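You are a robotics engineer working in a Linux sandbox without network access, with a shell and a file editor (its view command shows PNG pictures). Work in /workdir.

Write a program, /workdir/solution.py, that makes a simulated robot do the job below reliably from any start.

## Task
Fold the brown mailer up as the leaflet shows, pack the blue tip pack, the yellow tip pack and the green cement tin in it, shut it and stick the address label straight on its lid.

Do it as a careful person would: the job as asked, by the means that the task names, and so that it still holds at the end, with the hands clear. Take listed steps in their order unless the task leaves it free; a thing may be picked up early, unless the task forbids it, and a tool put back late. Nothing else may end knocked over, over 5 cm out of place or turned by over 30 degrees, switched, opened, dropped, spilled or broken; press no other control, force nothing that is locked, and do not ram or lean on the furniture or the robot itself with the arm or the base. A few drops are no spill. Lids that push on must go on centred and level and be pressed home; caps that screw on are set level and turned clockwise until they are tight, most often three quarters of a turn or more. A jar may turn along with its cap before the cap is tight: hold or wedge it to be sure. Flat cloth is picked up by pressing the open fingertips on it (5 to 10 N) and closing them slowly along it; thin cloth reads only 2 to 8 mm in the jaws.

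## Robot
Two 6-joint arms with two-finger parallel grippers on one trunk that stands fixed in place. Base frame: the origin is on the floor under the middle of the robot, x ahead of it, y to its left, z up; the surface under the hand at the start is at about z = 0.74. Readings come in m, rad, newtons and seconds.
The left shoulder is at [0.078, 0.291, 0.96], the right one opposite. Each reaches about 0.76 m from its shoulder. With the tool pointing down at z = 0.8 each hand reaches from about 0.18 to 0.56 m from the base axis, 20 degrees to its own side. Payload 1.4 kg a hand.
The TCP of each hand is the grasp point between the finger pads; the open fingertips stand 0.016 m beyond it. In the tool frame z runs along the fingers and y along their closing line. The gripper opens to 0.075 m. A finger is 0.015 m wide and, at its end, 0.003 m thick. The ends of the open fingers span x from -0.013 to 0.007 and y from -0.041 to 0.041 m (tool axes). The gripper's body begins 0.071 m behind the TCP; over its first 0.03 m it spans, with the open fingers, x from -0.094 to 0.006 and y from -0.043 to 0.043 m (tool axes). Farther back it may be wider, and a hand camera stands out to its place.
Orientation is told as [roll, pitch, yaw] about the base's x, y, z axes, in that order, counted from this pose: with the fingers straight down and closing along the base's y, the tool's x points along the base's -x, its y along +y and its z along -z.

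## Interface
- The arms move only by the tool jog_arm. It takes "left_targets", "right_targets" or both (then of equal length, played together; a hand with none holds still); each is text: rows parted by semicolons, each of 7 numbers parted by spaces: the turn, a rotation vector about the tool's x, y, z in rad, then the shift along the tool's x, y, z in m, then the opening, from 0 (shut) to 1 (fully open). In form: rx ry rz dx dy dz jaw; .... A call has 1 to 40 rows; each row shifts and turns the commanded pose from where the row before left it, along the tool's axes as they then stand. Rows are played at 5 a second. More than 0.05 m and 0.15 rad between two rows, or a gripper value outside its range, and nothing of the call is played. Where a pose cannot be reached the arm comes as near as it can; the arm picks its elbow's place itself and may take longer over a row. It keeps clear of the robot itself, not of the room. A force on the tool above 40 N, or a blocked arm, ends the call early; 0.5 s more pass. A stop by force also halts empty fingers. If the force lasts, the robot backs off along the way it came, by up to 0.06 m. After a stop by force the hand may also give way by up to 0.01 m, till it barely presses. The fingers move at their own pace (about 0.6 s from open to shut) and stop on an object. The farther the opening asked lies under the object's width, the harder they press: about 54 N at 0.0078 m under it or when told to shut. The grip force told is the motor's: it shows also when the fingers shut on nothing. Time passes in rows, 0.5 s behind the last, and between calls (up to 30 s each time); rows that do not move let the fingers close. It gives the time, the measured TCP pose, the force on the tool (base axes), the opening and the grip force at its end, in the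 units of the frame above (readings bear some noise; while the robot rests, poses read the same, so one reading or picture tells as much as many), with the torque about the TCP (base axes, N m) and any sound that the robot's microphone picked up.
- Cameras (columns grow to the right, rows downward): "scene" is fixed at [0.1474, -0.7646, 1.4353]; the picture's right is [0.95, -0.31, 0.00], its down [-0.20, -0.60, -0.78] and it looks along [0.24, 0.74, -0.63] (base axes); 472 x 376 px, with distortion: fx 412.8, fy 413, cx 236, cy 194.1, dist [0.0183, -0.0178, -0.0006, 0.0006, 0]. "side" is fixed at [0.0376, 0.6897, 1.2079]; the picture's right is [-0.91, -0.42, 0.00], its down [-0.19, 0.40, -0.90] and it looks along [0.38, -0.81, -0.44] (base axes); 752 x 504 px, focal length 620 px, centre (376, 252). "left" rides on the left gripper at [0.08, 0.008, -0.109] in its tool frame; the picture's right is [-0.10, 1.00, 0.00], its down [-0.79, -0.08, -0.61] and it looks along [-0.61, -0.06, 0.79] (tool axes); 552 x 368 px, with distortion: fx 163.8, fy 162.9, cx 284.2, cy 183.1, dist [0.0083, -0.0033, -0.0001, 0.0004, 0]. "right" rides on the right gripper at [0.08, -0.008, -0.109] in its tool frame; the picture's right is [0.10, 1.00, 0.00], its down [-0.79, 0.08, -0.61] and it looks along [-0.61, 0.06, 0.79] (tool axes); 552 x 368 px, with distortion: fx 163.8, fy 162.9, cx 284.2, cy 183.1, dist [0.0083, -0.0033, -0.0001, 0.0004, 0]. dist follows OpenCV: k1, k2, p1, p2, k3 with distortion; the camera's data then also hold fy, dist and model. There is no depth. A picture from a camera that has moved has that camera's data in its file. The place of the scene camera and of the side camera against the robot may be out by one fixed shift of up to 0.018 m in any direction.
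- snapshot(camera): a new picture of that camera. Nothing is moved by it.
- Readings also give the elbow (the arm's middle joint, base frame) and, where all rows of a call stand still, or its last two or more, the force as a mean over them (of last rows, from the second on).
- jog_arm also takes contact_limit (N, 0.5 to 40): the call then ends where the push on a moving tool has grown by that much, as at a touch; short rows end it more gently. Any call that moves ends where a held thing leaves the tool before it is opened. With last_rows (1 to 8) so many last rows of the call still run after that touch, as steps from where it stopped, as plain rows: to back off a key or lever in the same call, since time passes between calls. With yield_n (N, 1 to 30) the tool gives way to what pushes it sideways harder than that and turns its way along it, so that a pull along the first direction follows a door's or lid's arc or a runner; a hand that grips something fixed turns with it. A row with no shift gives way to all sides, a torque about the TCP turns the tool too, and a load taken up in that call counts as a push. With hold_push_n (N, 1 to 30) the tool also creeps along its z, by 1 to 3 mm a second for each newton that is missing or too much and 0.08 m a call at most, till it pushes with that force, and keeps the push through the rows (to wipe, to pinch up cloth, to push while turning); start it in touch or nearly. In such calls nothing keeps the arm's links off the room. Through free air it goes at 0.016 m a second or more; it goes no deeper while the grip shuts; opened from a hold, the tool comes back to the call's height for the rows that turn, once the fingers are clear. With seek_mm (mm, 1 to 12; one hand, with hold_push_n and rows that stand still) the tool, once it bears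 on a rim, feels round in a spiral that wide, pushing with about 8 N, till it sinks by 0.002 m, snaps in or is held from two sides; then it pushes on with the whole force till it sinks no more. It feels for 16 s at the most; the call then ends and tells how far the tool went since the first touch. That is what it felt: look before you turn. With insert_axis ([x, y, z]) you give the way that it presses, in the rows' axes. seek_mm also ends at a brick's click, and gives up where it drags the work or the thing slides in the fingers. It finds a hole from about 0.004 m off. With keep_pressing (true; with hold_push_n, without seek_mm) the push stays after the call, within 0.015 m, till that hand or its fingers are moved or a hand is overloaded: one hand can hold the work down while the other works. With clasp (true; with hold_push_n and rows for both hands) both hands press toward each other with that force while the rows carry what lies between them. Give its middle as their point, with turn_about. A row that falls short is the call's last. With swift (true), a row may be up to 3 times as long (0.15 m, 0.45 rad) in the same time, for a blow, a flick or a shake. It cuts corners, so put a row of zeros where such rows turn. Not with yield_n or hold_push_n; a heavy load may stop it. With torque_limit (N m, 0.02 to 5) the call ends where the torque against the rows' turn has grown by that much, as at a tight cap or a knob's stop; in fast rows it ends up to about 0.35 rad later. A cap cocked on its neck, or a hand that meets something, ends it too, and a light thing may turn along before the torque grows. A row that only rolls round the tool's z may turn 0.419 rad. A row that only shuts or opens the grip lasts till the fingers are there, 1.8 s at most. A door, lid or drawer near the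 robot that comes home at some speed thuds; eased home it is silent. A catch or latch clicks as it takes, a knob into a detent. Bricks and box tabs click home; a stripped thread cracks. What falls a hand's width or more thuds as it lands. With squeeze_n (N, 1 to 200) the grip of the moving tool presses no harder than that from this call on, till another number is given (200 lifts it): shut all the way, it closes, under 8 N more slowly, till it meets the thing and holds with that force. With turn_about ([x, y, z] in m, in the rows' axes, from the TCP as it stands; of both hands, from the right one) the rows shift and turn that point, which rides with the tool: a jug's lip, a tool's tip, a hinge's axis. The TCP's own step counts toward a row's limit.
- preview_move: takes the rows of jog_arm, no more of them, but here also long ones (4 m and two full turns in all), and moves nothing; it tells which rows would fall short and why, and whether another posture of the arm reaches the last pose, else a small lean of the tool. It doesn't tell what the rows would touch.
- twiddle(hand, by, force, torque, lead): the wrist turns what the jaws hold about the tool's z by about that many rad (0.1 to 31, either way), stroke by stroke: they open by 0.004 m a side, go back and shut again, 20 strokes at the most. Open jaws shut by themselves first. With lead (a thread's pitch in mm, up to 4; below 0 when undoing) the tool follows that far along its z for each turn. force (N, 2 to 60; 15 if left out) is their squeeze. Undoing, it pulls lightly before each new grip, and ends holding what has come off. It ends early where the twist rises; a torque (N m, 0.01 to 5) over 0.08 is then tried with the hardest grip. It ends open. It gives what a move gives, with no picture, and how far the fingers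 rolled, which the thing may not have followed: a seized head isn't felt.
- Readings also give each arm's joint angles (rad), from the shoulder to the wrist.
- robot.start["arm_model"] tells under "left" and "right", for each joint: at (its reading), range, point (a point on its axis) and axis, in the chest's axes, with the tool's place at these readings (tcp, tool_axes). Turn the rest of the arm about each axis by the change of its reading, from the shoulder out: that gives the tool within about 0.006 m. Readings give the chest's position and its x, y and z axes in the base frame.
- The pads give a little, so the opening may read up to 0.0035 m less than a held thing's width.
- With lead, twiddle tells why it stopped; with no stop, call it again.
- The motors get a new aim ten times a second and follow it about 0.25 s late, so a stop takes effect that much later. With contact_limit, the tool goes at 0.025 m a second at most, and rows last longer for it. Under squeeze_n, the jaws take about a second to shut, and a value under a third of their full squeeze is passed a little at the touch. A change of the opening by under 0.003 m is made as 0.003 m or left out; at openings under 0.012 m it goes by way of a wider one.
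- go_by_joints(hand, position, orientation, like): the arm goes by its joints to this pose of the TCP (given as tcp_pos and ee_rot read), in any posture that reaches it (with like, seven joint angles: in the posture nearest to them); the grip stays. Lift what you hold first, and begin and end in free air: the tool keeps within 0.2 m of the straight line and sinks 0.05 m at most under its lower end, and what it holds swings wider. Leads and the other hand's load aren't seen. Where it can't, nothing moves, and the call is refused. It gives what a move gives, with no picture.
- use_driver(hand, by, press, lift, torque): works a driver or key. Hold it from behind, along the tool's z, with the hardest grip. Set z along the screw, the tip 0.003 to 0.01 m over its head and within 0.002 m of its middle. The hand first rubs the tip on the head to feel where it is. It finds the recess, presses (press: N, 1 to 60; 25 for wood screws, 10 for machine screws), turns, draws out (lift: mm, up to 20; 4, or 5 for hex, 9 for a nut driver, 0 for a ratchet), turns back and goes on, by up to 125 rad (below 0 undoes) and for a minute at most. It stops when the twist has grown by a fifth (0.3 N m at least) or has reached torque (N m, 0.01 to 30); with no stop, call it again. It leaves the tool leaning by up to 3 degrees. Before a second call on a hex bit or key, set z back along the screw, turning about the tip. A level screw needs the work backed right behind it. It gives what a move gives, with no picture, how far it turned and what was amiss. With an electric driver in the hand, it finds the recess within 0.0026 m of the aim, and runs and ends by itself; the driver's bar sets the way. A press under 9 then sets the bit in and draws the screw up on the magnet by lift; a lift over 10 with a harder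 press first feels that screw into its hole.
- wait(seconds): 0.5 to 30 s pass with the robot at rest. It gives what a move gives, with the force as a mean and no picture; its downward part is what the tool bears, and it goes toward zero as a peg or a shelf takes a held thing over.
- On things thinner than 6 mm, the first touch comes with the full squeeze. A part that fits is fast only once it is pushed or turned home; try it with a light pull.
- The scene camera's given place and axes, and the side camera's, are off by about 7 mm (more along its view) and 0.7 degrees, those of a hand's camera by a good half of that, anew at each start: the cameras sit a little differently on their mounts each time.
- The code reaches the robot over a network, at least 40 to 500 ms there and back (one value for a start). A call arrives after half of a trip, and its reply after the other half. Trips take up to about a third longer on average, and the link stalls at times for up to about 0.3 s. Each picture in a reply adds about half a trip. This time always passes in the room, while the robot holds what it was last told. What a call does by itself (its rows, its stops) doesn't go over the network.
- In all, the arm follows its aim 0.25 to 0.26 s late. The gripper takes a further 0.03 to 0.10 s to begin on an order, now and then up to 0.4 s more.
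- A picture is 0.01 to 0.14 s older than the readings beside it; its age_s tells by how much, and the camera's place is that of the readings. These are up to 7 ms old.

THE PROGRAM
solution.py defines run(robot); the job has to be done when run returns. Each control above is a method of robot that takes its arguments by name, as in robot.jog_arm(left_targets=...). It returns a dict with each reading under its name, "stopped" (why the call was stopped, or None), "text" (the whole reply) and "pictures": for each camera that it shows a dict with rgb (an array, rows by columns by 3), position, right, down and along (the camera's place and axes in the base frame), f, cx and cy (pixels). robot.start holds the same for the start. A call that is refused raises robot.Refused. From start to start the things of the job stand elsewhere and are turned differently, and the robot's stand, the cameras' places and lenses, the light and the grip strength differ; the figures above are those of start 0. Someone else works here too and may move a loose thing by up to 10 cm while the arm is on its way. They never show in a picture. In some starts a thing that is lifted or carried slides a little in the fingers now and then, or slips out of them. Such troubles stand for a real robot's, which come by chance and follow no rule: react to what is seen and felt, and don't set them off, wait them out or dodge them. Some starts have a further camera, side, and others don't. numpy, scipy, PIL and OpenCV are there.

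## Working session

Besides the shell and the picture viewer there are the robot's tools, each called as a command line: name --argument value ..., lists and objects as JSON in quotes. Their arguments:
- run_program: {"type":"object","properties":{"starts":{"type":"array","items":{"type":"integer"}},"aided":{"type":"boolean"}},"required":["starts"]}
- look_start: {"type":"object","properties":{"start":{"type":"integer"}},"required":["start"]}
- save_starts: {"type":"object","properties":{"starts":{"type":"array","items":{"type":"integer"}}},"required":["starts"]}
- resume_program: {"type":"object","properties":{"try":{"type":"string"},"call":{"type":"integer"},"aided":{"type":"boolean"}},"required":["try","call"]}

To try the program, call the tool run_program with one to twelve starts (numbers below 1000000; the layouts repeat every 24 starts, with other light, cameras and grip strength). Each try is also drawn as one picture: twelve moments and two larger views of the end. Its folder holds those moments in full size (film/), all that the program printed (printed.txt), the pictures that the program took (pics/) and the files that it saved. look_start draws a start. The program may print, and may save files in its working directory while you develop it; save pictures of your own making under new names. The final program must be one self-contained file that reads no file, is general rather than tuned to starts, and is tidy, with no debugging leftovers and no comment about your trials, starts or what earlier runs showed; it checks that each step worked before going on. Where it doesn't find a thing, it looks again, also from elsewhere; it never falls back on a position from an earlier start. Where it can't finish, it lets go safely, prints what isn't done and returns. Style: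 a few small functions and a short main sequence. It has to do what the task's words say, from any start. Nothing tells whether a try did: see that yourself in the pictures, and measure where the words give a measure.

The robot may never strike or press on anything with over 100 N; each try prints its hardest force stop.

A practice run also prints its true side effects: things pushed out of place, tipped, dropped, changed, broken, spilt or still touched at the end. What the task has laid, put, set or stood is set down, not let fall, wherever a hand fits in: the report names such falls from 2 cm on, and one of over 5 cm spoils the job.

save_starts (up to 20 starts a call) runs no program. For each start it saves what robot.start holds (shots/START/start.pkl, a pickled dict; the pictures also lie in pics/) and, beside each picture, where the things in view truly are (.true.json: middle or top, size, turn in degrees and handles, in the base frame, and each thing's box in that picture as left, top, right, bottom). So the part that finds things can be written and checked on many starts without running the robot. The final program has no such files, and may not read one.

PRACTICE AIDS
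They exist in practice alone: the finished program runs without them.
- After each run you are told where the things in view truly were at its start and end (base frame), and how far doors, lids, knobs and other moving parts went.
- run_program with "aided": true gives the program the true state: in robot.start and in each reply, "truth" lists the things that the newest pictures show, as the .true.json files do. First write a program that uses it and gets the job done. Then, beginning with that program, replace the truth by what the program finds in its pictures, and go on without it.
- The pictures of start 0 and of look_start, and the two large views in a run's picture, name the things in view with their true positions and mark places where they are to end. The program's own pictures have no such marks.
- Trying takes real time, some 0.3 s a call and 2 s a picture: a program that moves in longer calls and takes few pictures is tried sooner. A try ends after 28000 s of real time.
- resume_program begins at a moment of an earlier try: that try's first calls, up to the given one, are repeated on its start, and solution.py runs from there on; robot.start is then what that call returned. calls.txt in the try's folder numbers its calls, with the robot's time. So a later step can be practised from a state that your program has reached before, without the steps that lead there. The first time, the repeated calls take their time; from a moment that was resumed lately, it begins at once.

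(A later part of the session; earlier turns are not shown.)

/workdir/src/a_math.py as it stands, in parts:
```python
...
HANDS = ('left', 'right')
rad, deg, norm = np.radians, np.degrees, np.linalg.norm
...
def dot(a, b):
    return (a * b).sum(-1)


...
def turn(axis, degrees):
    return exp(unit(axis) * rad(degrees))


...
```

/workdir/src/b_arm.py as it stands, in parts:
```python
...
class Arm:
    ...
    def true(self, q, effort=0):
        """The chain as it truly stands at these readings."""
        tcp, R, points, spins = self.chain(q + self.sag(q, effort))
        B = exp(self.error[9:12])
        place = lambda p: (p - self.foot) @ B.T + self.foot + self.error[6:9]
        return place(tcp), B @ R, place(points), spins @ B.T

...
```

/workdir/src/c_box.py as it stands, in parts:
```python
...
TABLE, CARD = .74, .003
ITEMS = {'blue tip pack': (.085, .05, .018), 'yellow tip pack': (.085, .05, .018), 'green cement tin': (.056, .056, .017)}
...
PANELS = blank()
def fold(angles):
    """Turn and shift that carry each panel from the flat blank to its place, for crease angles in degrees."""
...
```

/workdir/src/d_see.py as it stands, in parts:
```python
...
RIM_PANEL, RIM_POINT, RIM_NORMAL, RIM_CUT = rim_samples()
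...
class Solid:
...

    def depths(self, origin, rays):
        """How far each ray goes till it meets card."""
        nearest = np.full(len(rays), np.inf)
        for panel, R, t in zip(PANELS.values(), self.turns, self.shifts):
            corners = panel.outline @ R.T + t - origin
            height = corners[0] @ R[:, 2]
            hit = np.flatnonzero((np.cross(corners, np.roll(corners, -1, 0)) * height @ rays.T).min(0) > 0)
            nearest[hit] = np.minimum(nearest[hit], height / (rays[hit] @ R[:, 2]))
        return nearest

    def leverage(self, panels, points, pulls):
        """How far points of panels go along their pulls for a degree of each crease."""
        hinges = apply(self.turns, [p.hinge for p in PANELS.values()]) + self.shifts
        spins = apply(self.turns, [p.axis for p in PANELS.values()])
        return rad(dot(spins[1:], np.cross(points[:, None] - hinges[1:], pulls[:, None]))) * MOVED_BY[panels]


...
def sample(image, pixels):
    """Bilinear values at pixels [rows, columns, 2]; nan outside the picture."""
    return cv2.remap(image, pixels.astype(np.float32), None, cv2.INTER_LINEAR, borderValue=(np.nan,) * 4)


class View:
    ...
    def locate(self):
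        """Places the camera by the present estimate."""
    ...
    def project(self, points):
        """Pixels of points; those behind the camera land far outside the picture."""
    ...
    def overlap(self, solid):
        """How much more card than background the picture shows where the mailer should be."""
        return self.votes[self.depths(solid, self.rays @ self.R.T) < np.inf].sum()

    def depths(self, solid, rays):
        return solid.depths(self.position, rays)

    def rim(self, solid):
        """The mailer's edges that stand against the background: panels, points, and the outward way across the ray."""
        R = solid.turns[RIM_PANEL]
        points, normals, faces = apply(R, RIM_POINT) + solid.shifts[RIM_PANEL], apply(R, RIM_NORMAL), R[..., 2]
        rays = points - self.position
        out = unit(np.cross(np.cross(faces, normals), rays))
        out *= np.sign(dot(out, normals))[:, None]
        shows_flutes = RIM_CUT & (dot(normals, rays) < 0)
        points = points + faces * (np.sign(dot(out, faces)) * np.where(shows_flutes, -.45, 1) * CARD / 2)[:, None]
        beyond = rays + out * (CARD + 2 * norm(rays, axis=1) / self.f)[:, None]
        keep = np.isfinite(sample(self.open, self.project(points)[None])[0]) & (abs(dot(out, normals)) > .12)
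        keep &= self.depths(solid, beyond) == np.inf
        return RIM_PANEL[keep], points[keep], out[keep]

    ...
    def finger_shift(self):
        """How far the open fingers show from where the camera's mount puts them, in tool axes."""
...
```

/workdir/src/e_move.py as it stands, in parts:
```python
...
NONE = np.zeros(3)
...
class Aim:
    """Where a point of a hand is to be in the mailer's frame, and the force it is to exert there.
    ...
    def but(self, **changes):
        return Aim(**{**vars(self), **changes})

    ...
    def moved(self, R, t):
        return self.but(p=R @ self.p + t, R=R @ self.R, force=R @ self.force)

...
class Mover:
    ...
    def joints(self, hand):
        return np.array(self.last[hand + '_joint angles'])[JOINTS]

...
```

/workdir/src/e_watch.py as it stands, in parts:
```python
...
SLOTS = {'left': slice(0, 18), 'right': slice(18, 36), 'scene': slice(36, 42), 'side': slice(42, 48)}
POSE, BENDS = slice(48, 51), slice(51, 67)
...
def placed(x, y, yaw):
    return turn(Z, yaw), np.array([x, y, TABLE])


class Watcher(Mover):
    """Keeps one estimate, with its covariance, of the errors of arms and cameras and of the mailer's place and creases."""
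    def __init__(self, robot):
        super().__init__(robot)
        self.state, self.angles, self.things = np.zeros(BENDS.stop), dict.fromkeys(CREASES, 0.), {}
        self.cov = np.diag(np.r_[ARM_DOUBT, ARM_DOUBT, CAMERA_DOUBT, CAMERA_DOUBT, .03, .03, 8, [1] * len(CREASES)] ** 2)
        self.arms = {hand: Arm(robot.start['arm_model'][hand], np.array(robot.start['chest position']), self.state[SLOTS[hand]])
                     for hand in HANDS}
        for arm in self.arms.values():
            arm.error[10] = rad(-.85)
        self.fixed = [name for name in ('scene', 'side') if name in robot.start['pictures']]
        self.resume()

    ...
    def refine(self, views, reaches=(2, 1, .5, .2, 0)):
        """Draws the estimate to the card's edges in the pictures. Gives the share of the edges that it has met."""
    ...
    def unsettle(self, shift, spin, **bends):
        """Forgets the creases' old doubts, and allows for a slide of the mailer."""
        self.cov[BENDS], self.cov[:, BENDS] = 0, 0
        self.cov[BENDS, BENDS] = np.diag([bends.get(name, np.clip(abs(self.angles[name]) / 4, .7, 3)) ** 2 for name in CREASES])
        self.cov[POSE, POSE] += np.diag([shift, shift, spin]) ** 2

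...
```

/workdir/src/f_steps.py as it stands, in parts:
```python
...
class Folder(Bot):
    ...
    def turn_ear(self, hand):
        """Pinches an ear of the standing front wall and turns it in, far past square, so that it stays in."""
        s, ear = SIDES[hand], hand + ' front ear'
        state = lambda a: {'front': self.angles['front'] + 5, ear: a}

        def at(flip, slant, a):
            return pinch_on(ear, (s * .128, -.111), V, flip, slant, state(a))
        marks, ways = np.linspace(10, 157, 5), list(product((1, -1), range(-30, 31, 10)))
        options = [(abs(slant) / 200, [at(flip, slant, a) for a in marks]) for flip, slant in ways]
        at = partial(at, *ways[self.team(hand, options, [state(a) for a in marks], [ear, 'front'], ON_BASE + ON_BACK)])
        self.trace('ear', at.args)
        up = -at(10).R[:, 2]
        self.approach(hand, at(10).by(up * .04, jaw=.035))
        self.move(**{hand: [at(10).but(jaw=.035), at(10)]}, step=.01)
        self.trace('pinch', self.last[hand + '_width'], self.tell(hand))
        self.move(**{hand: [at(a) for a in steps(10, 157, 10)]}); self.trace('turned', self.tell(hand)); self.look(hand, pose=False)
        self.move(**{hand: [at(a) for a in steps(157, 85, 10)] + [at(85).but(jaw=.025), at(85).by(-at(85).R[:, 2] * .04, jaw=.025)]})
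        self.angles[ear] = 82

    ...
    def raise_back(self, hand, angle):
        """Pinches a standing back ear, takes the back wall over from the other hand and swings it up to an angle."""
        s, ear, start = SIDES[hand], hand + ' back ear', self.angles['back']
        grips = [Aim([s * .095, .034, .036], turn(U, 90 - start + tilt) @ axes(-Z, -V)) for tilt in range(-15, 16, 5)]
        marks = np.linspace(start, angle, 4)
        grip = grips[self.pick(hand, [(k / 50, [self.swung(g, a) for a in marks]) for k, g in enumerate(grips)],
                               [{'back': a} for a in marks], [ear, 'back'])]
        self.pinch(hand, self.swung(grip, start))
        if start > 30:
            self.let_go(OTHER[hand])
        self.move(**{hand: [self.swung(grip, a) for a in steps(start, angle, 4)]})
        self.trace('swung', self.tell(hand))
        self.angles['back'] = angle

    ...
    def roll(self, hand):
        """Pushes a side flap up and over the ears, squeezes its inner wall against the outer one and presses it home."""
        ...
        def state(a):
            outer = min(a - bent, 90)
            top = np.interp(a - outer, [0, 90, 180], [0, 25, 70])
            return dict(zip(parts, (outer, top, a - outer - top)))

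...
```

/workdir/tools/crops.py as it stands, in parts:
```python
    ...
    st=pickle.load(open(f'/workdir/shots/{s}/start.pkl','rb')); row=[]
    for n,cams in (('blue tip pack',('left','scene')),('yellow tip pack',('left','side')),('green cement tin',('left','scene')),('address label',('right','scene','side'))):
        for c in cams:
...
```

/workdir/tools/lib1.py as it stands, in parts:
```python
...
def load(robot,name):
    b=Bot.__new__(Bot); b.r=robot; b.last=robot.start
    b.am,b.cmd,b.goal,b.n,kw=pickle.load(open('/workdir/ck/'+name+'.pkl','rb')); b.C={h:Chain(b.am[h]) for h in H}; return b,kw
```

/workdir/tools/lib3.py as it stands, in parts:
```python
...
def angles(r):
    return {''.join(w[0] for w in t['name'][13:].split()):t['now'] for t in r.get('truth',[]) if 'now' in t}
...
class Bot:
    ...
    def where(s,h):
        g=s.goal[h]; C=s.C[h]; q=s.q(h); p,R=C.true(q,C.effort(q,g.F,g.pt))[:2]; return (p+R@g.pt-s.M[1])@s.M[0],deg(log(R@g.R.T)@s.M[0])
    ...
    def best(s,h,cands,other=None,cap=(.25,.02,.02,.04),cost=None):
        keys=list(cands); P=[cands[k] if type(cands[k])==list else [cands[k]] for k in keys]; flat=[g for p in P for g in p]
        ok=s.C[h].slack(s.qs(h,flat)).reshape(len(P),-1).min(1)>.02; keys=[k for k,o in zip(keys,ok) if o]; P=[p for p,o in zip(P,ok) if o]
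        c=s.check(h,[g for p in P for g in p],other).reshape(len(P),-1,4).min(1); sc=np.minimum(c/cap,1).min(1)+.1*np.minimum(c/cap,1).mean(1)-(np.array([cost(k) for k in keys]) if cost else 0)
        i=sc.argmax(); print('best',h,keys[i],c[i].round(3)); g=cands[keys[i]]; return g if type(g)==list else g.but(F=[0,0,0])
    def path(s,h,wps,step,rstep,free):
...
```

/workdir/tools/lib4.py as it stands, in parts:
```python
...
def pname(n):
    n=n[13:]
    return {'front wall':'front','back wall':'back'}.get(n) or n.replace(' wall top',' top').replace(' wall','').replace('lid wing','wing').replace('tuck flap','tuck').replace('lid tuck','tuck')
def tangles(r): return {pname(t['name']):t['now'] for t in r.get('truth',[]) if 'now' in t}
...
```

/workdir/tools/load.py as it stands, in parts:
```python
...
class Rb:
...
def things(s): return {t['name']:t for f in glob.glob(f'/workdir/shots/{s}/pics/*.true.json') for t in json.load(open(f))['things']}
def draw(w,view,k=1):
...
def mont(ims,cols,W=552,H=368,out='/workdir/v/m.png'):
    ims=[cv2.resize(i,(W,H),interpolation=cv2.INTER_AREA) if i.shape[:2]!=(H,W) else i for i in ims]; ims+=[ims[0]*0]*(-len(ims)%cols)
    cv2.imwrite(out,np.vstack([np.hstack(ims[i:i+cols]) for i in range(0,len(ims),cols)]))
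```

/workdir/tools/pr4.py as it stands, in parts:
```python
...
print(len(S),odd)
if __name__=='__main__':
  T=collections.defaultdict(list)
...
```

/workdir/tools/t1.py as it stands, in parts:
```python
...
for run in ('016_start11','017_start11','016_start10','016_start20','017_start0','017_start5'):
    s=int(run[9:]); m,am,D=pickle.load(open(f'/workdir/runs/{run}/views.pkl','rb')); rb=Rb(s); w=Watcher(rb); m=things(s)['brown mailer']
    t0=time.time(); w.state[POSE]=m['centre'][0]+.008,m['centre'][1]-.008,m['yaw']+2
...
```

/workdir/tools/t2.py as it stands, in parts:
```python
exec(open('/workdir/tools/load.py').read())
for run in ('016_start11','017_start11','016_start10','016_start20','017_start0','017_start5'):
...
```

View /workdir/v/m.png

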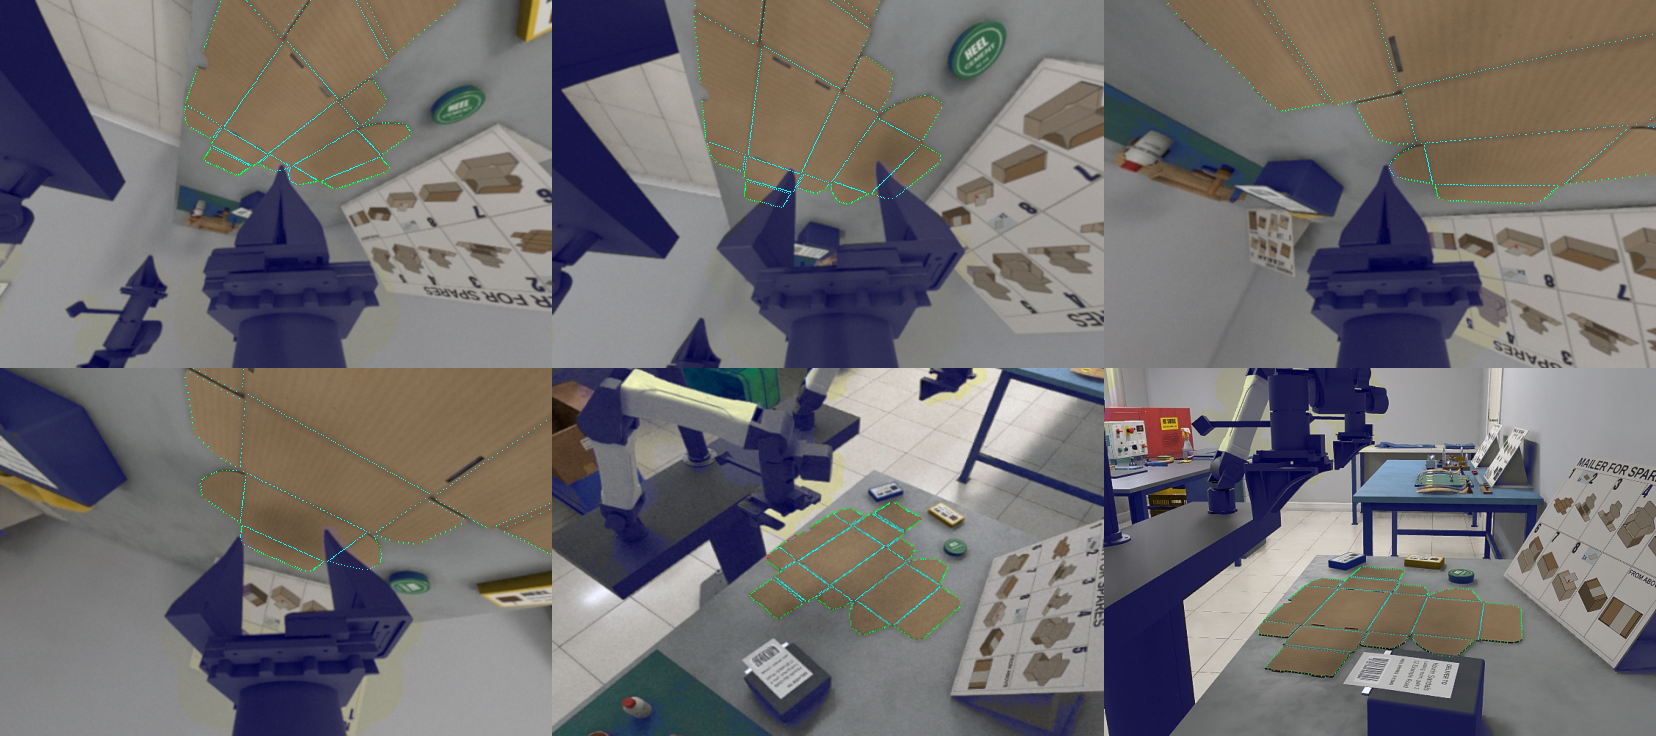

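```bash
cd /workdir; cat >> src/e_watch.py <<'E'

    def sight_fingers(self, views):
        """Places a hand's camera against its own open fingers, as these pictures show them."""
        view = views[0]
        tcp, T = view.arm.true(view.q)[:2]
        H = np.zeros((3, len(self.state)))
        H[:, SLOTS[view.name]][:, 12:] = -np.c_[np.eye(3), np.cross(np.eye(3), (tcp - view.position) @ T).T]
        gain = self.cov @ H.T @ np.linalg.inv(H @ self.cov @ H.T + np.eye(3) * .0006 ** 2)
        self.state += gain @ np.median([view.finger_shift() for view in views], 0)
        self.cov -= gain @ H @ self.cov
        for view in views:
            view.locate()
E
cat > tools/t3.py <<'E'
exec(open('/workdir/tools/load.py').read())
def pname(n):
    n=n[13:]
    return {'front wall':'front','back wall':'back'}.get(n) or n.replace(' wall top',' top').replace(' wall','').replace('lid wing','wing').replace('tuck flap','tuck').replace('lid tuck','tuck')
def short(n): return ''.join(w[0] for w in n.split()) if ' ' in n else n[:2].upper()
def calibrated():
    m,am,D=pickle.load(open(f'/workdir/runs/017_start11/views.pkl','rb')); rb=Rb(11); w=Watcher(rb); m=things(11)['brown mailer']
    w.state[POSE]=m['centre'][0],m['centre'][1],m['yaw']; w.cov[48,48]=w.cov[49,49]=.001**2
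    vs=[(r[h+'_width'],w.view(h,dict(r,pictures={h:c}))) for h,r,c in D]; fx=[w.view(c,rb.start) for c in w.fixed]
    for h in HANDS: w.sight_fingers([v for wd,v in vs if v.name==h and wd>.07])
    w.unsettle(0,0); w.refine([v for _,v in vs]+fx,(2,1.5,1,.5,.25,.1,0,0)); off=w.state[POSE]-[*m['centre'][:2],m['yaw']]
    return w,off
def groups(runs):
    for r in runs:
        G=[]; last=-9
        for f in sorted(glob.glob(f'/workdir/runs/{r}_start11/views/*.pkl')):
            n=int(f[-7:-4]); d=pickle.load(open(f,'rb'))
            if n!=last+1: G.append((f'{r}/{n}',[]))
            G[-1][1].append(d); last=n
        yield from G
def views_of(w,ds):
    vs=[]
    for d in ds:
        r={'pictures':{d['cam']:d['pic']}}
        for h in HANDS:
            r[h+'_joint angles']=np.insert(d['q'][h],2,0); r[h+'_width']=d['width'][h]; w.wanted[h]=d['q'][h]
            g=Aim(**d['felt'][h]).moved(*d['pose']); w.goal[h]=g if norm(g.force)>3 else g.but(force=NONE)
        vs.append(w.view(d['cam'],r))
    return vs
def truth_of(ds):
    a={pname(t['name']):t['now'] for d in ds for t in d['truth'] if 'now' in t}; m=[t for d in ds for t in d['truth'] if t['name']=='brown mailer']
    return a,(np.array([*m[0]['centre'][:2],m[0]['yaw']]),m[0]['tilt']) if m else (None,0)
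if __name__=='__main__':
    w,off=calibrated(); print(off); s0,c0=w.state.copy(),w.cov.copy(); rng=np.random.default_rng(0); ims={}
    for name,ds in groups(sys.argv[1].split()):
        a,(p,tilt)=truth_of(ds)
        if p is None: continue
        w.state[:]=s0; w.cov=c0.copy(); w.state[POSE]=p+rng.normal(size=3)*[.003,.003,1]; A={**dict.fromkeys(CREASES,0),**ds[-1]['angles']}
        up=[n for n in CREASES if A[n]>8]; w.angles={n:A[n]+(n in up)*rng.normal()*3 for n in CREASES}
        t0=time.time(); vs=views_of(w,ds); w.unsettle(.005,2,**dict.fromkeys(up,6)); q=w.refine(vs); sd=np.sqrt(w.cov.diagonal()[BENDS])
        print(name,''.join(d['cam'][:2] for d in ds),'q%.2f n%d'%(q,w.count),np.round((w.state[POSE]-p-off)*[1e3,1e3,1],1),'t%g'%tilt,' '.join('%s%+.0f/%.0f'%(short(n),w.angles[n]-a[n],sd[i]) for i,n in enumerate(CREASES) if n in a and n in up))
        for v in vs: ims[name+v.name[:2]]=draw(w,v)
    pickle.dump(ims,open('/tmp/ims.pkl','wb'))
E
python3 tools/t3.py "056 060 061 063 072 077 078 084" | cut -c1-170 | awk 'NR%2==1'
```

```text
[-0.   -0.   -0.79]
056/14 ri q0.83 n107 [ 0.2 -0.7 -0.2] t0 rfe-3/4
060/47 ri q0.84 n194 [ 2.5 -2.2 -0.4] t0 FR-1/1
060/59 ri q0.96 n140 [-1.2  0.3  0.1] t0 FR-3/1 rfe-7/6
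060/70 le q0.91 n203 [-0.3 -1.2 -0.4] t0 FR+5/6 lfe+1/6 rfe-6/6
061/82 le q0.83 n103 [ 0.4  1.  -0.2] t0 lbe-1/1
061/102 le q0.92 n141 [ 1.5  1.4 -0. ] t0 FR-2/6 lfe-0/6 lbe-1/6 rfe-2/6
061/126 le q0.82 n196 [-0.8  0.  -0.3] t0 FR-2/0 lfe+2/6 lbe+3/6 rfe-5/4
061/140 ri q0.80 n111 [-1.1 -4.7 -0.1] t0 FR-2/6 lfe+2/6 lbe+1/4 rbe+0/1
061/157 ri q0.83 n110 [ 0.8 -3.9 -0.3] t0 FR+1/6 lfe+1/6 lbe-4/5 rfe+1/6 rbe-3/6
061/181 ri q0.77 n183 [-1.   1.2 -0.1] t0 FR-2/0 lfe-3/5 lbe-2/2 rfe-3/6 rbe-2/6
063/191 ri q0.90 n144 [-1.3 -2.7 -0.5] t0 FR-1/1 lfe-3/6 lbe+2/4 rfe-3/6 ri-1/2
063/207 ri q0.81 n123 [-0.4  0.5 -0.2] t0 FR-2/1 lfe+2/5 lbe+4/6 rfe+2/6 ro-3/1
063/220 le q0.91 n148 [0.1 0.3 0.1] t0 FR-1/0 lfe-3/6 lbe+1/6 li-1/2 rfe+4/6 rbe+0/6 ro+0/6
063/236 le q0.79 n116 [-1.2 -2.  -0.2] t0 FR-1/1 lfe+2/6 lbe-2/6 lo-1/6 rfe+2/4 rbe+1/6 ro+4/6
072/245 ri q0.54 n189 [-3.3 -0.8 -0.4] t0 FR-4/1 BA+2/1 lfe+3/6 lbe-1/6 lo-2/6 li+5/6 rbe+1/6
072/254 le q0.96 n145 [ 0.2 -1.6 -0.3] t0 lfe-2/6 lbe-4/6 lo-1/0 li+0/1 rfe-1/6 rbe+7/6 ro+2/6
072/259 risisc q0.43 n511 [-0.5 -0.2 -0.2] t0 lfe+2/6 lbe+2/6 lo+0/1 li-1/3 rfe+2/1 rbe+1/6 ro-0/1
072/273 ri q0.65 n160 [-0.7  1.5  0.4] t0 lfe-1/6 lbe-2/3 lo+1/1 rfe-6/2 rbe+1/6 ro-2/1 rt-4/5 ri+3/6
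072/281 ri q0.42 n83 [-0.7  1.8  0.4] t0 lfe-1/6 lbe-1/6 lo-3/6 rfe+2/6 rbe+2/6 ro+3/6 rt+1/6 ri+1/6
072/287 ri q0.10 n86 [ 4.2  5.1 -0.5] t0 lfe+2/6 lbe-1/6 lo+2/6 rfe+5/6 rbe+4/6 ro+7/6 rt+1/6 ri+2/6
072/291 ri q0.47 n22 [ 2.6 -4.1 -0.4] t0 lfe-0/6 lbe-2/6 lo+1/3 rfe-3/6 rbe+1/6 ro-3/6 rt-2/6 ri-3/6
072/295 ri q0.20 n55 [ 0.7  4.1 -0.1] t2 lfe-2/6 lbe-2/6 lo+3/3 rfe+1/6 rbe+3/6 ro+0/6 rt-0/6 ri+1/6
077/272 ri q0.74 n222 [-0.3  0.6  0. ] t0 lfe-1/6 lbe+0/6 lo-1/1 li+1/2 rfe-7/1 rbe-1/6 ro-0/1 rt-7/5 ri-3/6
077/280 ri q0.61 n92 [-1.1  0.5  0.3] t0 FR+7/4 lfe-2/6 lbe+0/3 lo-1/1 li+0/2 rfe-1/6 rbe+2/6 ro+3/6 rt+2/6 ri-5/6
077/284 ri q0.54 n37 [-6.5  1.8  0.3] t0 FR+1/6 lfe-1/6 lbe+2/6 lo+2/3 li+2/5 rfe+5/6 rbe-2/6 ro+0/6 rt-9/6 ri-2/6
077/288 ri q0.49 n37 [-6.2  2.1 -0.1] t0 FR-6/6 lfe-0/6 lbe+0/6 lo+5/3 li-5/4 rfe-8/6 rbe-0/6 ro-3/6 rt+1/6 ri-2/6
077/294 lescsi q0.47 n367 [-0.5 -2.4 -0.3] t0 FR-2/0 lfe-3/6 lbe-6/3 lo-1/1 li+3/3 rfe-4/6 rbe+2/6 ro-1/3 rt+1/6 ri+5/6
077/313 le q0.74 n76 [-2.9  3.9 -0.4] t0 FR-1/3 lfe-1/6 lbe-3/6 lo+3/6 lt-3/6 li-3/6 rfe+1/6 ro+4/4 rt-3/6 ri-5/6
077/317 le q0.78 n32 [-0.8  0.9  0.1] t0 FR+1/6 BA+2/2 lfe+5/6 lbe+5/6 lo+1/6 lt+9/6 li+7/6 rfe-2/6 ro+1/5 rt+1/6 ri+1/6
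077/321 le q0.02 n117 [5.6 4.3 1.9] t0 FR+2/6 BA+0/6 lfe+2/6 lbe+2/6 lo+3/6 lt-1/6 li+2/6 rfe-2/6 ro+0/6 rt-1/6 ri-1/6
077/326 le q0.67 n45 [-4.3  2.  -0. ] t0 FR-0/6 BA+1/2 lfe+2/6 lbe+2/6 lo+5/6 lt+2/6 li-2/6 rfe+5/6 ro-4/6 rt+1/6 ri+3/6
078/334 lesc q0.63 n443 [0.1 1.1 0. ] t0 FR-4/1 BA+1/0 lfe-4/6 lbe-7/1 lo+3/2 lt-1/6 li-3/6 rt-10/5
078/344 le q0.80 n283 [-0.   0.9 -0.3] t0 FR-3/0 BA-0/0 rfe+2/6 rbe-15/2 ro+1/0 rt+1/6 ri-2/6
078/353 le q0.82 n303 [ 1.   2.9 -0.6] t0 FR-4/0 BA-0/0 lfe+1/6 lbe-0/6 lo+1/0 lt-1/6 li-2/6 rt+12/4
078/362 le q0.83 n303 [-0.1  0.9 -0.4] t0 FR-4/0 BA-0/0 lfe+2/6 lt+9/4 li+6/4 rfe+0/6 ro+1/1 rt-4/6 ri-1/6
084/412 lesi q0.63 n498 [-0.8 -1.8  0.3] t0 BA-0/0 TU-1/1 lfe-7/6 lw-10/1 lo-4/0 lt+2/4 li+4/4 rw+4/3 rt+1/4
084/418 lesi q0.57 n340 [-1.1 -0.6  0.1] t0 FR-2/1 BA-3/1 LI+2/1 TU-1/6 lfe-4/1 lw+9/5 lo-4/1 lt+1/6 li-2/6 rw+3/6
084/424 lesisc q0.64 n759 [-1.1 -0.7 -0.5] t0 FR-1/0 BA-0/0 LI-1/1 TU-3/0 lfe-4/1 lw+6/6 lo-6/0 lt+3/4 li+3/4 rw+2/6
084/431 lesi q0.65 n549 [-0.1 -1.1 -0.3] t0 FR-2/0 BA-2/0 LI-6/1 TU+3/0 lfe-4/1 lw+0/6 lo-2/1 lt-3/6 li-0/6 rw-3/6
084/437 lesisc q0.65 n918 [ 0.1 -0.1 -0.3] t0 FR-2/0 BA-2/0 LI-7/0 TU+4/0 lw-2/6 lo-5/0 lt-2/4 li+8/4 rw+1/6 rt+5/4
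```

```bash
cd /workdir; python3 - <<'E'
exec(open('/workdir/tools/load.py').read())
I=pickle.load(open('/tmp/ims.pkl','rb'))
mont([I[k] for k in ('072/245ri','072/259ri','072/259sc','078/344le','084/412le','084/412si','084/437le','084/437si','077/294le')],3)
E
```

```text
(no output)
```

View /workdir/v/m.png

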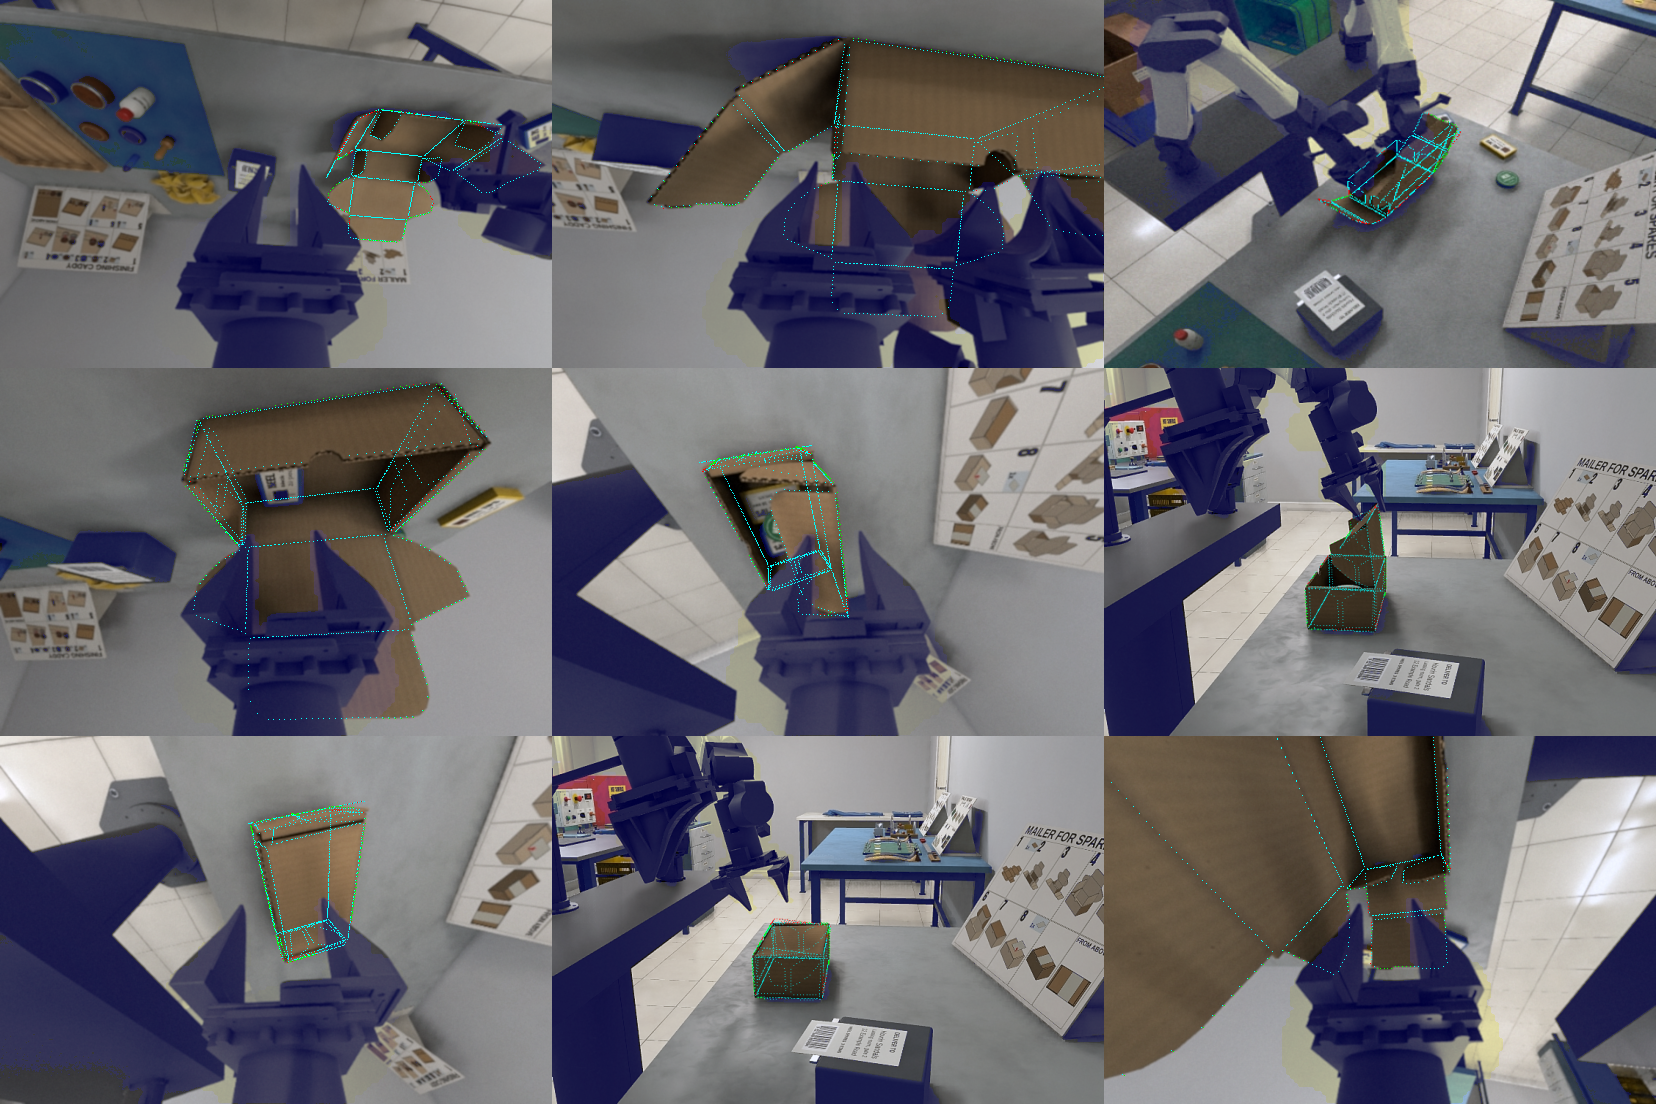

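```bash
cd /workdir; cat > tools/t4.py <<'E'
exec(open('/workdir/tools/t3.py').read().split("if __name__")[0])
seen={}
for name,ds in groups(['056','078','084']):
    a,(p,tilt)=truth_of(ds)
    if p is None or name not in('056/6','078/334','078/362','084/437','084/406'): continue
    R,t=placed(*p); A={**dict.fromkeys(CREASES,0),**ds[-1]['angles']}; F=fold(A); print(name,[ (t_['size'],t_.get('foot_top_z')) for t_ in ds[0]['truth'] if t_['name']=='brown mailer'])
    for n,tt in {pname(x['name']):x for d in ds for x in d['truth'] if 'now' in x}.items():
        Rp,tp=F[n]; print('  ',n,tt['now'],np.round(((np.array(tt['pivot'])-t)@R-tp)@Rp*1e3,1),np.round(((np.array(tt['centre'])-t)@R-tp)@Rp*1e3,1),tt.get('size'))
    if name=='078/334': print(tt)
E
python3 tools/t4.py | cut -c1-200 | head -50
```

```text
056/6 [([0.196, 0.113, 0.003], [0.74, 0.743])]
   left outer -0.0 [-98.   -0.4   2. ] [-135.1   -0.7    1. ] None
   right outer -0.0 [99.   0.5  2. ] [135.1   0.7   1. ] None
   left top 0.1 [-171.1   -1.     1. ] [-174.1   -0.1    2. ] None
   right top 0.1 [172.1   1.    1. ] [175.1   0.1   2. ] None
   right inner -0.0 [178.1   0.2   2. ] [214.1   0.5   1.9] None
   left inner 0.1 [-178.1   -0.2    2. ] [-214.1   -0.5    1.9] None
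   left front ear 0.0 [-94.8 -94.4   2. ] [-119.9  -92.2    2. ] None
   right back ear 0.0 [94.8 94.4  2. ] [119.9  92.2   2. ] None
   right front ear 0.0 [ 95.3 -93.7   2. ] [121.2 -90.8   2. ] None
   left back ear 0.0 [-95.3  93.7   1. ] [-120.2   90.9    2. ] None
078/334 [([0.196, 0.113, 0.003], [0.74, 0.743])]
   left top 90.4 [-170.9   -0.7    1. ] [-174.9   -0.7    1. ] None
   left front ear 89.5 [-94.2 -93.8   2.5] [-119.2  -91.4    2.3] None
   left inner 89.1 [-177.5   -0.6    1.6] [-213.5   -0.6    1.2] None
   left outer 89.6 [-97.7  -0.7   1.7] [-134.7   -0.7    2. ] None
   left back ear 89.5 [-95.5  93.8   1.5] [-120.5   91.4    1.2] None
   front 89.1 [  1.  -55.8   1.8] [  1.  -92.8   1.4] None
   left wing 0.0 [-87.  182.8   1.8] [-114.   183.8    1.3] None
   lid 0.3 [ -0.  128.8   0.8] [ -0.  183.8   1.3] None
   back 89.2 [ 0.  55.8  0.8] [ 0.  92.8  1.3] None
   tuck -0.0 [ -0.  238.8   0.8] [ -0.  271.8   1.1] None
   right top 89.9 [170.9   0.7   1. ] [174.9   0.7   1. ] None
{'name': 'brown mailer right wall top', 'centre': [0.42, -0.096, 0.815], 'moves': 'turns', 'axis': [-1.0, 0.01, 0.0], 'pivot': [0.42, -0.1, 0.815], 'now': 89.9, 'shut_open': [90.0, 0.0]}
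078/362 [([0.196, 0.113, 0.003], [0.74, 0.743])]
   lid 0.2 [  0.  128.8   0.8] [  0.  183.8   1.4] None
   front 89.2 [ -1.  -55.8   1.8] [ -1.  -92.8   1.3] None
   right top 89.9 [170.9  -0.    1. ] [174.9  -0.    1. ] None
   back 89.2 [ 0.  55.8  0.8] [ 0.  92.8  1.3] None
   left top 90.4 [-170.9    1.     1. ] [-174.9    1.     1. ] None
   right inner 89.5 [177.6  -0.    1.6] [213.6  -0.    1.2] None
   left inner 89.1 [-177.5    1.     1.6] [-213.5    1.     2.1] None
   right front ear 89.5 [ 94.8 -93.8   2.5] [119.8 -91.5   1.7] None
   right outer 89.6 [97.7 -0.   1.7] [134.7  -0.    2. ] None
   left front ear 89.5 [-95.8 -93.8   0.5] [-120.8  -91.4    0.7] None
084/406 [([0.196, 0.113, 0.003], [0.74, 0.743])]
   left top 90.3 [-171.9   -1.     1. ] [-174.9   -1.     1. ] None
   left wing 82.1 [-87.9 182.8   1.6] [-115.2  183.5    1.4] None
   left front ear 89.5 [-93.7 -93.8   2.5] [-118.7  -91.6    1.7] None
   left inner 89.1 [-177.5   -1.     1.6] [-213.5   -1.     1.2] None
   left outer 89.6 [-97.7  -1.    1.7] [-134.7   -1.     2. ] None
   front 89.4 [  1.  -55.8   0.8] [  1.  -92.8   1.2] None
   lid 1.3 [  0.  128.8   1.7] [  0.  183.8   1.4] None
   tuck 40.1 [  0.  239.2   1.9] [  0.  272.5   1.8] None
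   back 90.1 [ 0.  55.8  1.8] [ 0.  92.8  1.7] None
   right wing 85.9 [ 86.9 182.8   1.5] [113.9 183.5   1.4] None
084/437 [([0.196, 0.113, 0.003], [0.74, 0.743])]
   lid 91.1 [ -0.1 129.8   2.5] [  0.  184.9   2.5] None
   left top 90.3 [-170.8    1.2    1. ] [-174.8    1.     1. ] None
   front 89.3 [ -0.9 -55.8   1.8] [  0.  -92.8   1.2] None
```

```bash
cd /workdir; python3 - <<'E'
p='/workdir/src/d_see.py'; s=open(p).read()
a=s.index('    def depths(self, origin, rays):'); b=s.index('    def leverage')
s=s[:a]+'''    def depths(self, origin, rays, face=0):
        """How far each ray goes till it meets the middle of the card, or with face -1 or 1 its outer or inner face."""
        nearest = np.full(len(rays), np.inf)
        for panel, R, t in zip(PANELS.values(), self.turns, self.shifts):
            corners = (panel.outline + Z * face * CARD / 2) @ R.T + t - origin
            height = corners[0] @ R[:, 2]
            hit = np.flatnonzero((np.cross(corners, np.roll(corners, -1, 0)) * height @ rays.T).min(0) > 0)
            nearest[hit] = np.minimum(nearest[hit], height / (rays[hit] @ R[:, 2]))
        return nearest

'''+s[b:]
s=s.replace('''self.votes[self.depths(solid, self.rays @ self.R.T) < np.inf].sum()

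    def depths(self, solid, rays):
        return solid.depths(self.position, rays)
''','''self.votes[solid.depths(self.position, self.rays @ self.R.T) < np.inf].sum()
''')
a=s.index('        shows_flutes ='); b=s.index('        return RIM_PANEL[keep]')
s=s[:a]+'''        outmost = faces * (np.sign(dot(out, faces)) * CARD / 2)[:, None]
        points = points + outmost * np.where(RIM_CUT & (dot(normals, rays) < 0), -.45, 1)[:, None]
        keep = np.isfinite(sample(self.open, self.project(points)[None])[0]) & (abs(dot(out, normals)) > .12)
        for gap, face in (.0005, -1), (.0005, 1), (.003, 0), (4 * norm(rays, axis=1)[:, None] / self.f, 0):
            keep &= solid.depths(self.position, rays + outmost + out * gap, face) == np.inf
'''+s[b:]
open(p,'w').write(s)
E
python3 tools/t3.py "072 077 078 084" | cut -c1-170 | awk 'NR%2==1' | grep -v ' n[0-9][0-9] '
```

```text
[-0.   -0.   -0.79]
072/250 lesi q0.51 n299 [-0.8  1.2 -0.4] t0 lfe+2/1 lbe-3/6 lo+0/1 li-0/1 rfe-0/6 rbe+2/6 ro-0/1
072/256 lesi q0.60 n255 [ 0.1 -0.3 -0.2] t0 lfe+1/6 lbe-1/6 lo-0/1 li-0/1 rfe+0/6 rbe+2/6 ro-1/1
072/268 ri q0.14 n104 [ 3.9 -1.3 -0. ] t0 lfe-0/6 lbe-3/6 lo-6/5 li+2/6 rt-0/6 ri+1/6
077/329 riscsi q0.62 n284 [-1.   1.8 -0.2] t0 FR-2/1 BA+1/0 lfe+2/6 lbe+3/6 lo-1/1 lt+4/6 li-0/6 rfe-2/6 ro-2/1 rt-2/6 ri-7/6
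078/341 le q0.92 n140 [1.3 0.5 0.7] t0 FR-2/6 BA+0/1 lt+1/6 li+0/6 rfe-0/6 rbe+1/6 ro+1/1 rt+4/6 ri+0/6
078/350 le q0.87 n149 [ 1.   1.8 -0.3] t0 FR+1/6 BA-0/0 lfe-1/6 lbe-1/6 lo-1/1 lt-1/6 li-6/6 rt+1/6 ri+1/6
078/359 le q0.97 n174 [ 1.   1.4 -0.2] t0 FR-3/1 BA-0/0 lfe+2/6 lt+5/6 li-5/6 rfe+5/6 ro+0/1 rt+2/6 ri+2/6
084/406 le q0.82 n212 [ 0.1 -1.1  0.3] t0 FR-2/1 BA+1/0 TU-0/5 lfe-0/6 lw-2/6 lo-0/1 lt+2/4 li+3/4 rw+2/2
084/415 lesi q0.79 n160 [-0.5  0.6  0.3] t0 FR-2/0 BA+0/0 LI-0/1 TU-3/6 lfe-2/6 lw-2/3 lo+0/1 lt-0/6 li-2/6 rw-1/4 rt-0/6
084/421 lesi q0.86 n191 [-0.3  0.6  0.1] t0 FR+2/6 BA+1/0 LI-0/1 TU-3/1 lfe-1/6 lw+1/6 lo-0/1 lt+3/4 li+3/4 rw-1/6
084/428 lesi q0.90 n184 [-0.2 -1.6 -0.2] t0 FR-1/0 BA+0/2 LI+2/6 TU-0/6 lfe-2/6 lw+2/6 lo-0/1 lt+3/6 li-3/6 rw-1/6
084/434 lesi q0.91 n217 [ 0.  -0.6 -0.2] t0 FR-2/0 BA+0/2 LI+1/4 TU-3/4 lfe-1/6 lw+2/6 lo-0/1 lt+1/6 li+3/6 rw-3/6
```

```bash
cd /workdir; python3 - <<'E'
exec(open('/workdir/tools/load.py').read())
I=pickle.load(open('/tmp/ims.pkl','rb'))
mont([I['072/250le'],I['072/250si'][150:400,100:475],I['072/268ri'],I['077/329ri'],I['077/329sc'][80:260,110:380],I['077/329si'][150:400,100:475]],3)
E
```

```text
(no output)
```

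View /workdir/v/m.png

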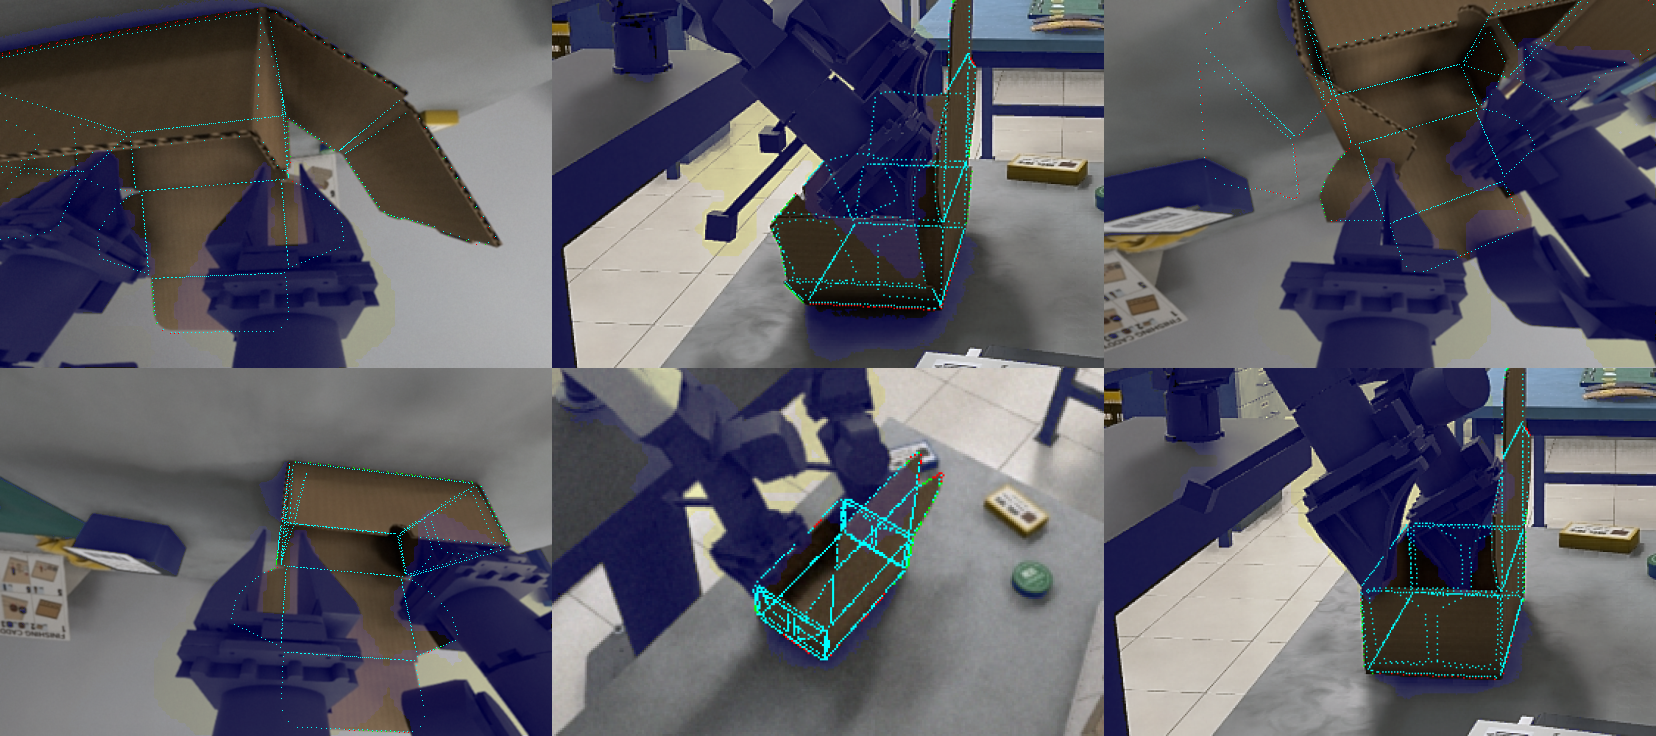

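```bash
cd /workdir; cat > tools/lay2.py <<'E'
exec(open('/workdir/tools/load.py').read())
RIM=RIM_POINT[RIM_CUT]
def sdf(P,c,yaw,size):
    q=abs((P-[*c[:2],0])@turn(Z,yaw))[...,:2]-np.array(size[:2])/2
    return norm(np.maximum(q,0),axis=-1)+np.minimum(q.max(-1),0)
def scene(s):
    T=things(s); m=T['brown mailer']; l=T['address label']; a=rad(l['yaw']); fc=np.array(l['centre'][:2])+.026*np.array([-np.sin(a),np.cos(a)])
    return (*m['centre'][:2],m['yaw']),{n:(T[n]['centre'],T[n]['yaw'],ITEMS[n]) for n in ITEMS},(fc,l['yaw'],(.12,.118))
def gaps(p,items,feeder,pts=RIM):
    P=pts@turn(Z,p[2]).T+[*p[:2],0]
    return np.array([sdf(P,*i).min() if 'tin' not in n else norm((P-i[0])[:,:2],axis=1).min()-.028 for n,i in items.items()]+[sdf(P,*feeder).min()])
if __name__=='__main__':
  endL=np.array([(-.25,v,0) for v in np.linspace(-.02,.02,5)]); endR=endL*[-1,1,1]
  for s in range(24):
    p0,items,feeder=scene(s); x0=(RIM@turn(Z,p0[2]).T)[:,0].min()+p0[0]; best=None
    for x,y,yaw in product(np.arange(0,.07,.01),np.arange(-.14,.12,.01),(-100,-95,-90,-85,-80)):
        R=turn(Z,yaw); x+=max(.37,x0+.005-(RIM[RIM[:,0]>0]@R.T)[:,0].min()); p=x,y,yaw
        g=gaps(p,items,feeder); l=gaps(p,items,feeder,endL)[:3].min(); r=gaps(p,items,feeder,endR)[3]
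        sc=min(g[:3].min()/.012,g[3]/.03,l/.035,r/.06,1)-abs(y)*1.5-abs(yaw+90)/100-abs(x-.39)*1.5
        if best is None or sc>best[0]: best=sc,p,g,l,r
    sc,p,g,l,r=best; path=np.array([gaps(np.add(p0,np.subtract(p,p0)*k),items,feeder) for k in np.linspace(0,1,12)])
    print('%2d'%s,np.round(p0,2),'->',np.round(p,3),'%.2f'%sc,'gap',np.round(g*1e3),'ends %.0f %.0f'%(l*1e3,r*1e3),'path',np.round(path.min(0)*1e3))
E
python3 tools/lay2.py | tr -s ' ' | sed 's/\. / /g;s/\.\]/]/g'
```

```text
 0 [ 0.39 -0.08 -34 ] -> [ 0.44 -0.03 -100 ] 0.78 gap [66 13 84 63] ends 58 65 path [ -4 -25 25 49]
 1 [ 0.32 -0.12 -102 ] -> [ 0.4 0.02 -90 ] 0.95 gap [ 28 17 18 162] ends 124 164 path [-24 17 -21 59]
 2 [ 0.36 -0.09 -98 ] -> [ 0.38 -0.08 -90 ] 0.87 gap [44 29 17 43] ends 46 77 path [44 24 17 26]
 3 [ 0.41 -0.13 -81 ] -> [ 0.41 -0.1 -90 ] 0.82 gap [42 18 16 61] ends 40 65 path [42 18 15 32]
 4 [ 0.4 0 -79 ] -> [ 0.39 0 -90 ] 0.98 gap [39 80 72 57] ends 44 59 path [36 47 45 57]
 5 [ 0.42 -0.04 -154 ] -> [ 0.44 -0.11 -90 ] 0.76 gap [80 37 56 39] ends 37 69 path [80 22 28 -5]
 6 [ 0.44 -0.05 -86 ] -> [ 0.44 -0.01 -90 ] 0.90 gap [13 44 16 47] ends 36 74 path [13 44 16 26]
 7 [ 0.45 -0.05 -83 ] -> [ 0.44 -0.01 -90 ] 0.91 gap [137 47 12 108] ends 62 127 path [137 47 12 63]
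 8 [ 0.43 -0.1 -111 ] -> [ 0.42 -0.08 -100 ] 0.69 gap [26 17 81 30] ends 42 57 path [26 11 81 28]
 9 [ 0.45 -0.14 -83 ] -> [ 0.52 -0.03 -95 ] 0.71 gap [17 27 20 85] ends 67 100 path [ -2 27 -23 37]
10 [ 0.34 -0.01 -79 ] -> [ 0.38 -0.03 -90 ] 0.94 gap [ 29 80 121 36] ends 36 115 path [ 24 80 102 36]
11 [ 0.42 -0 -98 ] -> [ 0.44 -0.01 -90 ] 0.90 gap [14 34 15 50] ends 40 67 path [14 29 15 50]
12 [ 0.43 -0.08 -81 ] -> [ 0.43 -0.1 -90 ] 0.80 gap [ 33 108 60 68] ends 37 94 path [22 98 56 38]
13 [ 0.39 -0.05 -57 ] -> [ 0.38 -0.01 -90 ] 0.97 gap [ 13 67 73 112] ends 43 140 path [13 14 34 38]
14 [ 0.39 0.03 -65 ] -> [ 0.39 0.05 -90 ] 0.92 gap [ 14 117 185 36] ends 39 153 path [ 14 78 139 18]
15 [ 0.41 -0.04 -73 ] -> [ 0.4 -0.02 -80 ] 0.84 gap [35 16 92 29] ends 39 59 path [35 16 88 15]
16 [ 0.34 0.04 -104 ] -> [ 0.37 0.08 -100 ] 0.52 gap [45 9 78 42] ends 47 51 path [45 9 78 15]
17 [ 0.45 0.07 -114 ] -> [ 0.42 -0.02 -90 ] 0.92 gap [ 39 205 94 37] ends 41 67 path [ 19 115 72 37]
18 [ 0.43 0.02 -90 ] -> [ 0.45 0.04 -100 ] 0.56 gap [ 31 10 141 43] ends 51 52 path [ 31 10 141 22]
19 [ 0.34 -0.01 -103 ] -> [ 0.37 -0.01 -90 ] 0.96 gap [ 19 15 89 130] ends 90 144 path [ 19 15 89 130]
20 [ 0.36 -0.05 -72 ] -> [ 0.39 -0.02 -90 ] 0.97 gap [47 29 74 71] ends 43 101 path [47 29 62 32]
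21 [ 0.29 0.05 -82 ] -> [ 0.38 0 -80 ] 0.88 gap [14 12 95 78] ends 43 95 path [14 -1 80 78]
22 [ 0.34 -0.04 -108 ] -> [ 0.37 -0.06 -90 ] 0.88 gap [19 15 17 35] ends 36 69 path [19 0 17 34]
23 [ 0.44 -0.05 -81 ] -> [ 0.43 -0.05 -90 ] 0.86 gap [39 67 52 35] ends 42 62 path [39 67 42 14]
```

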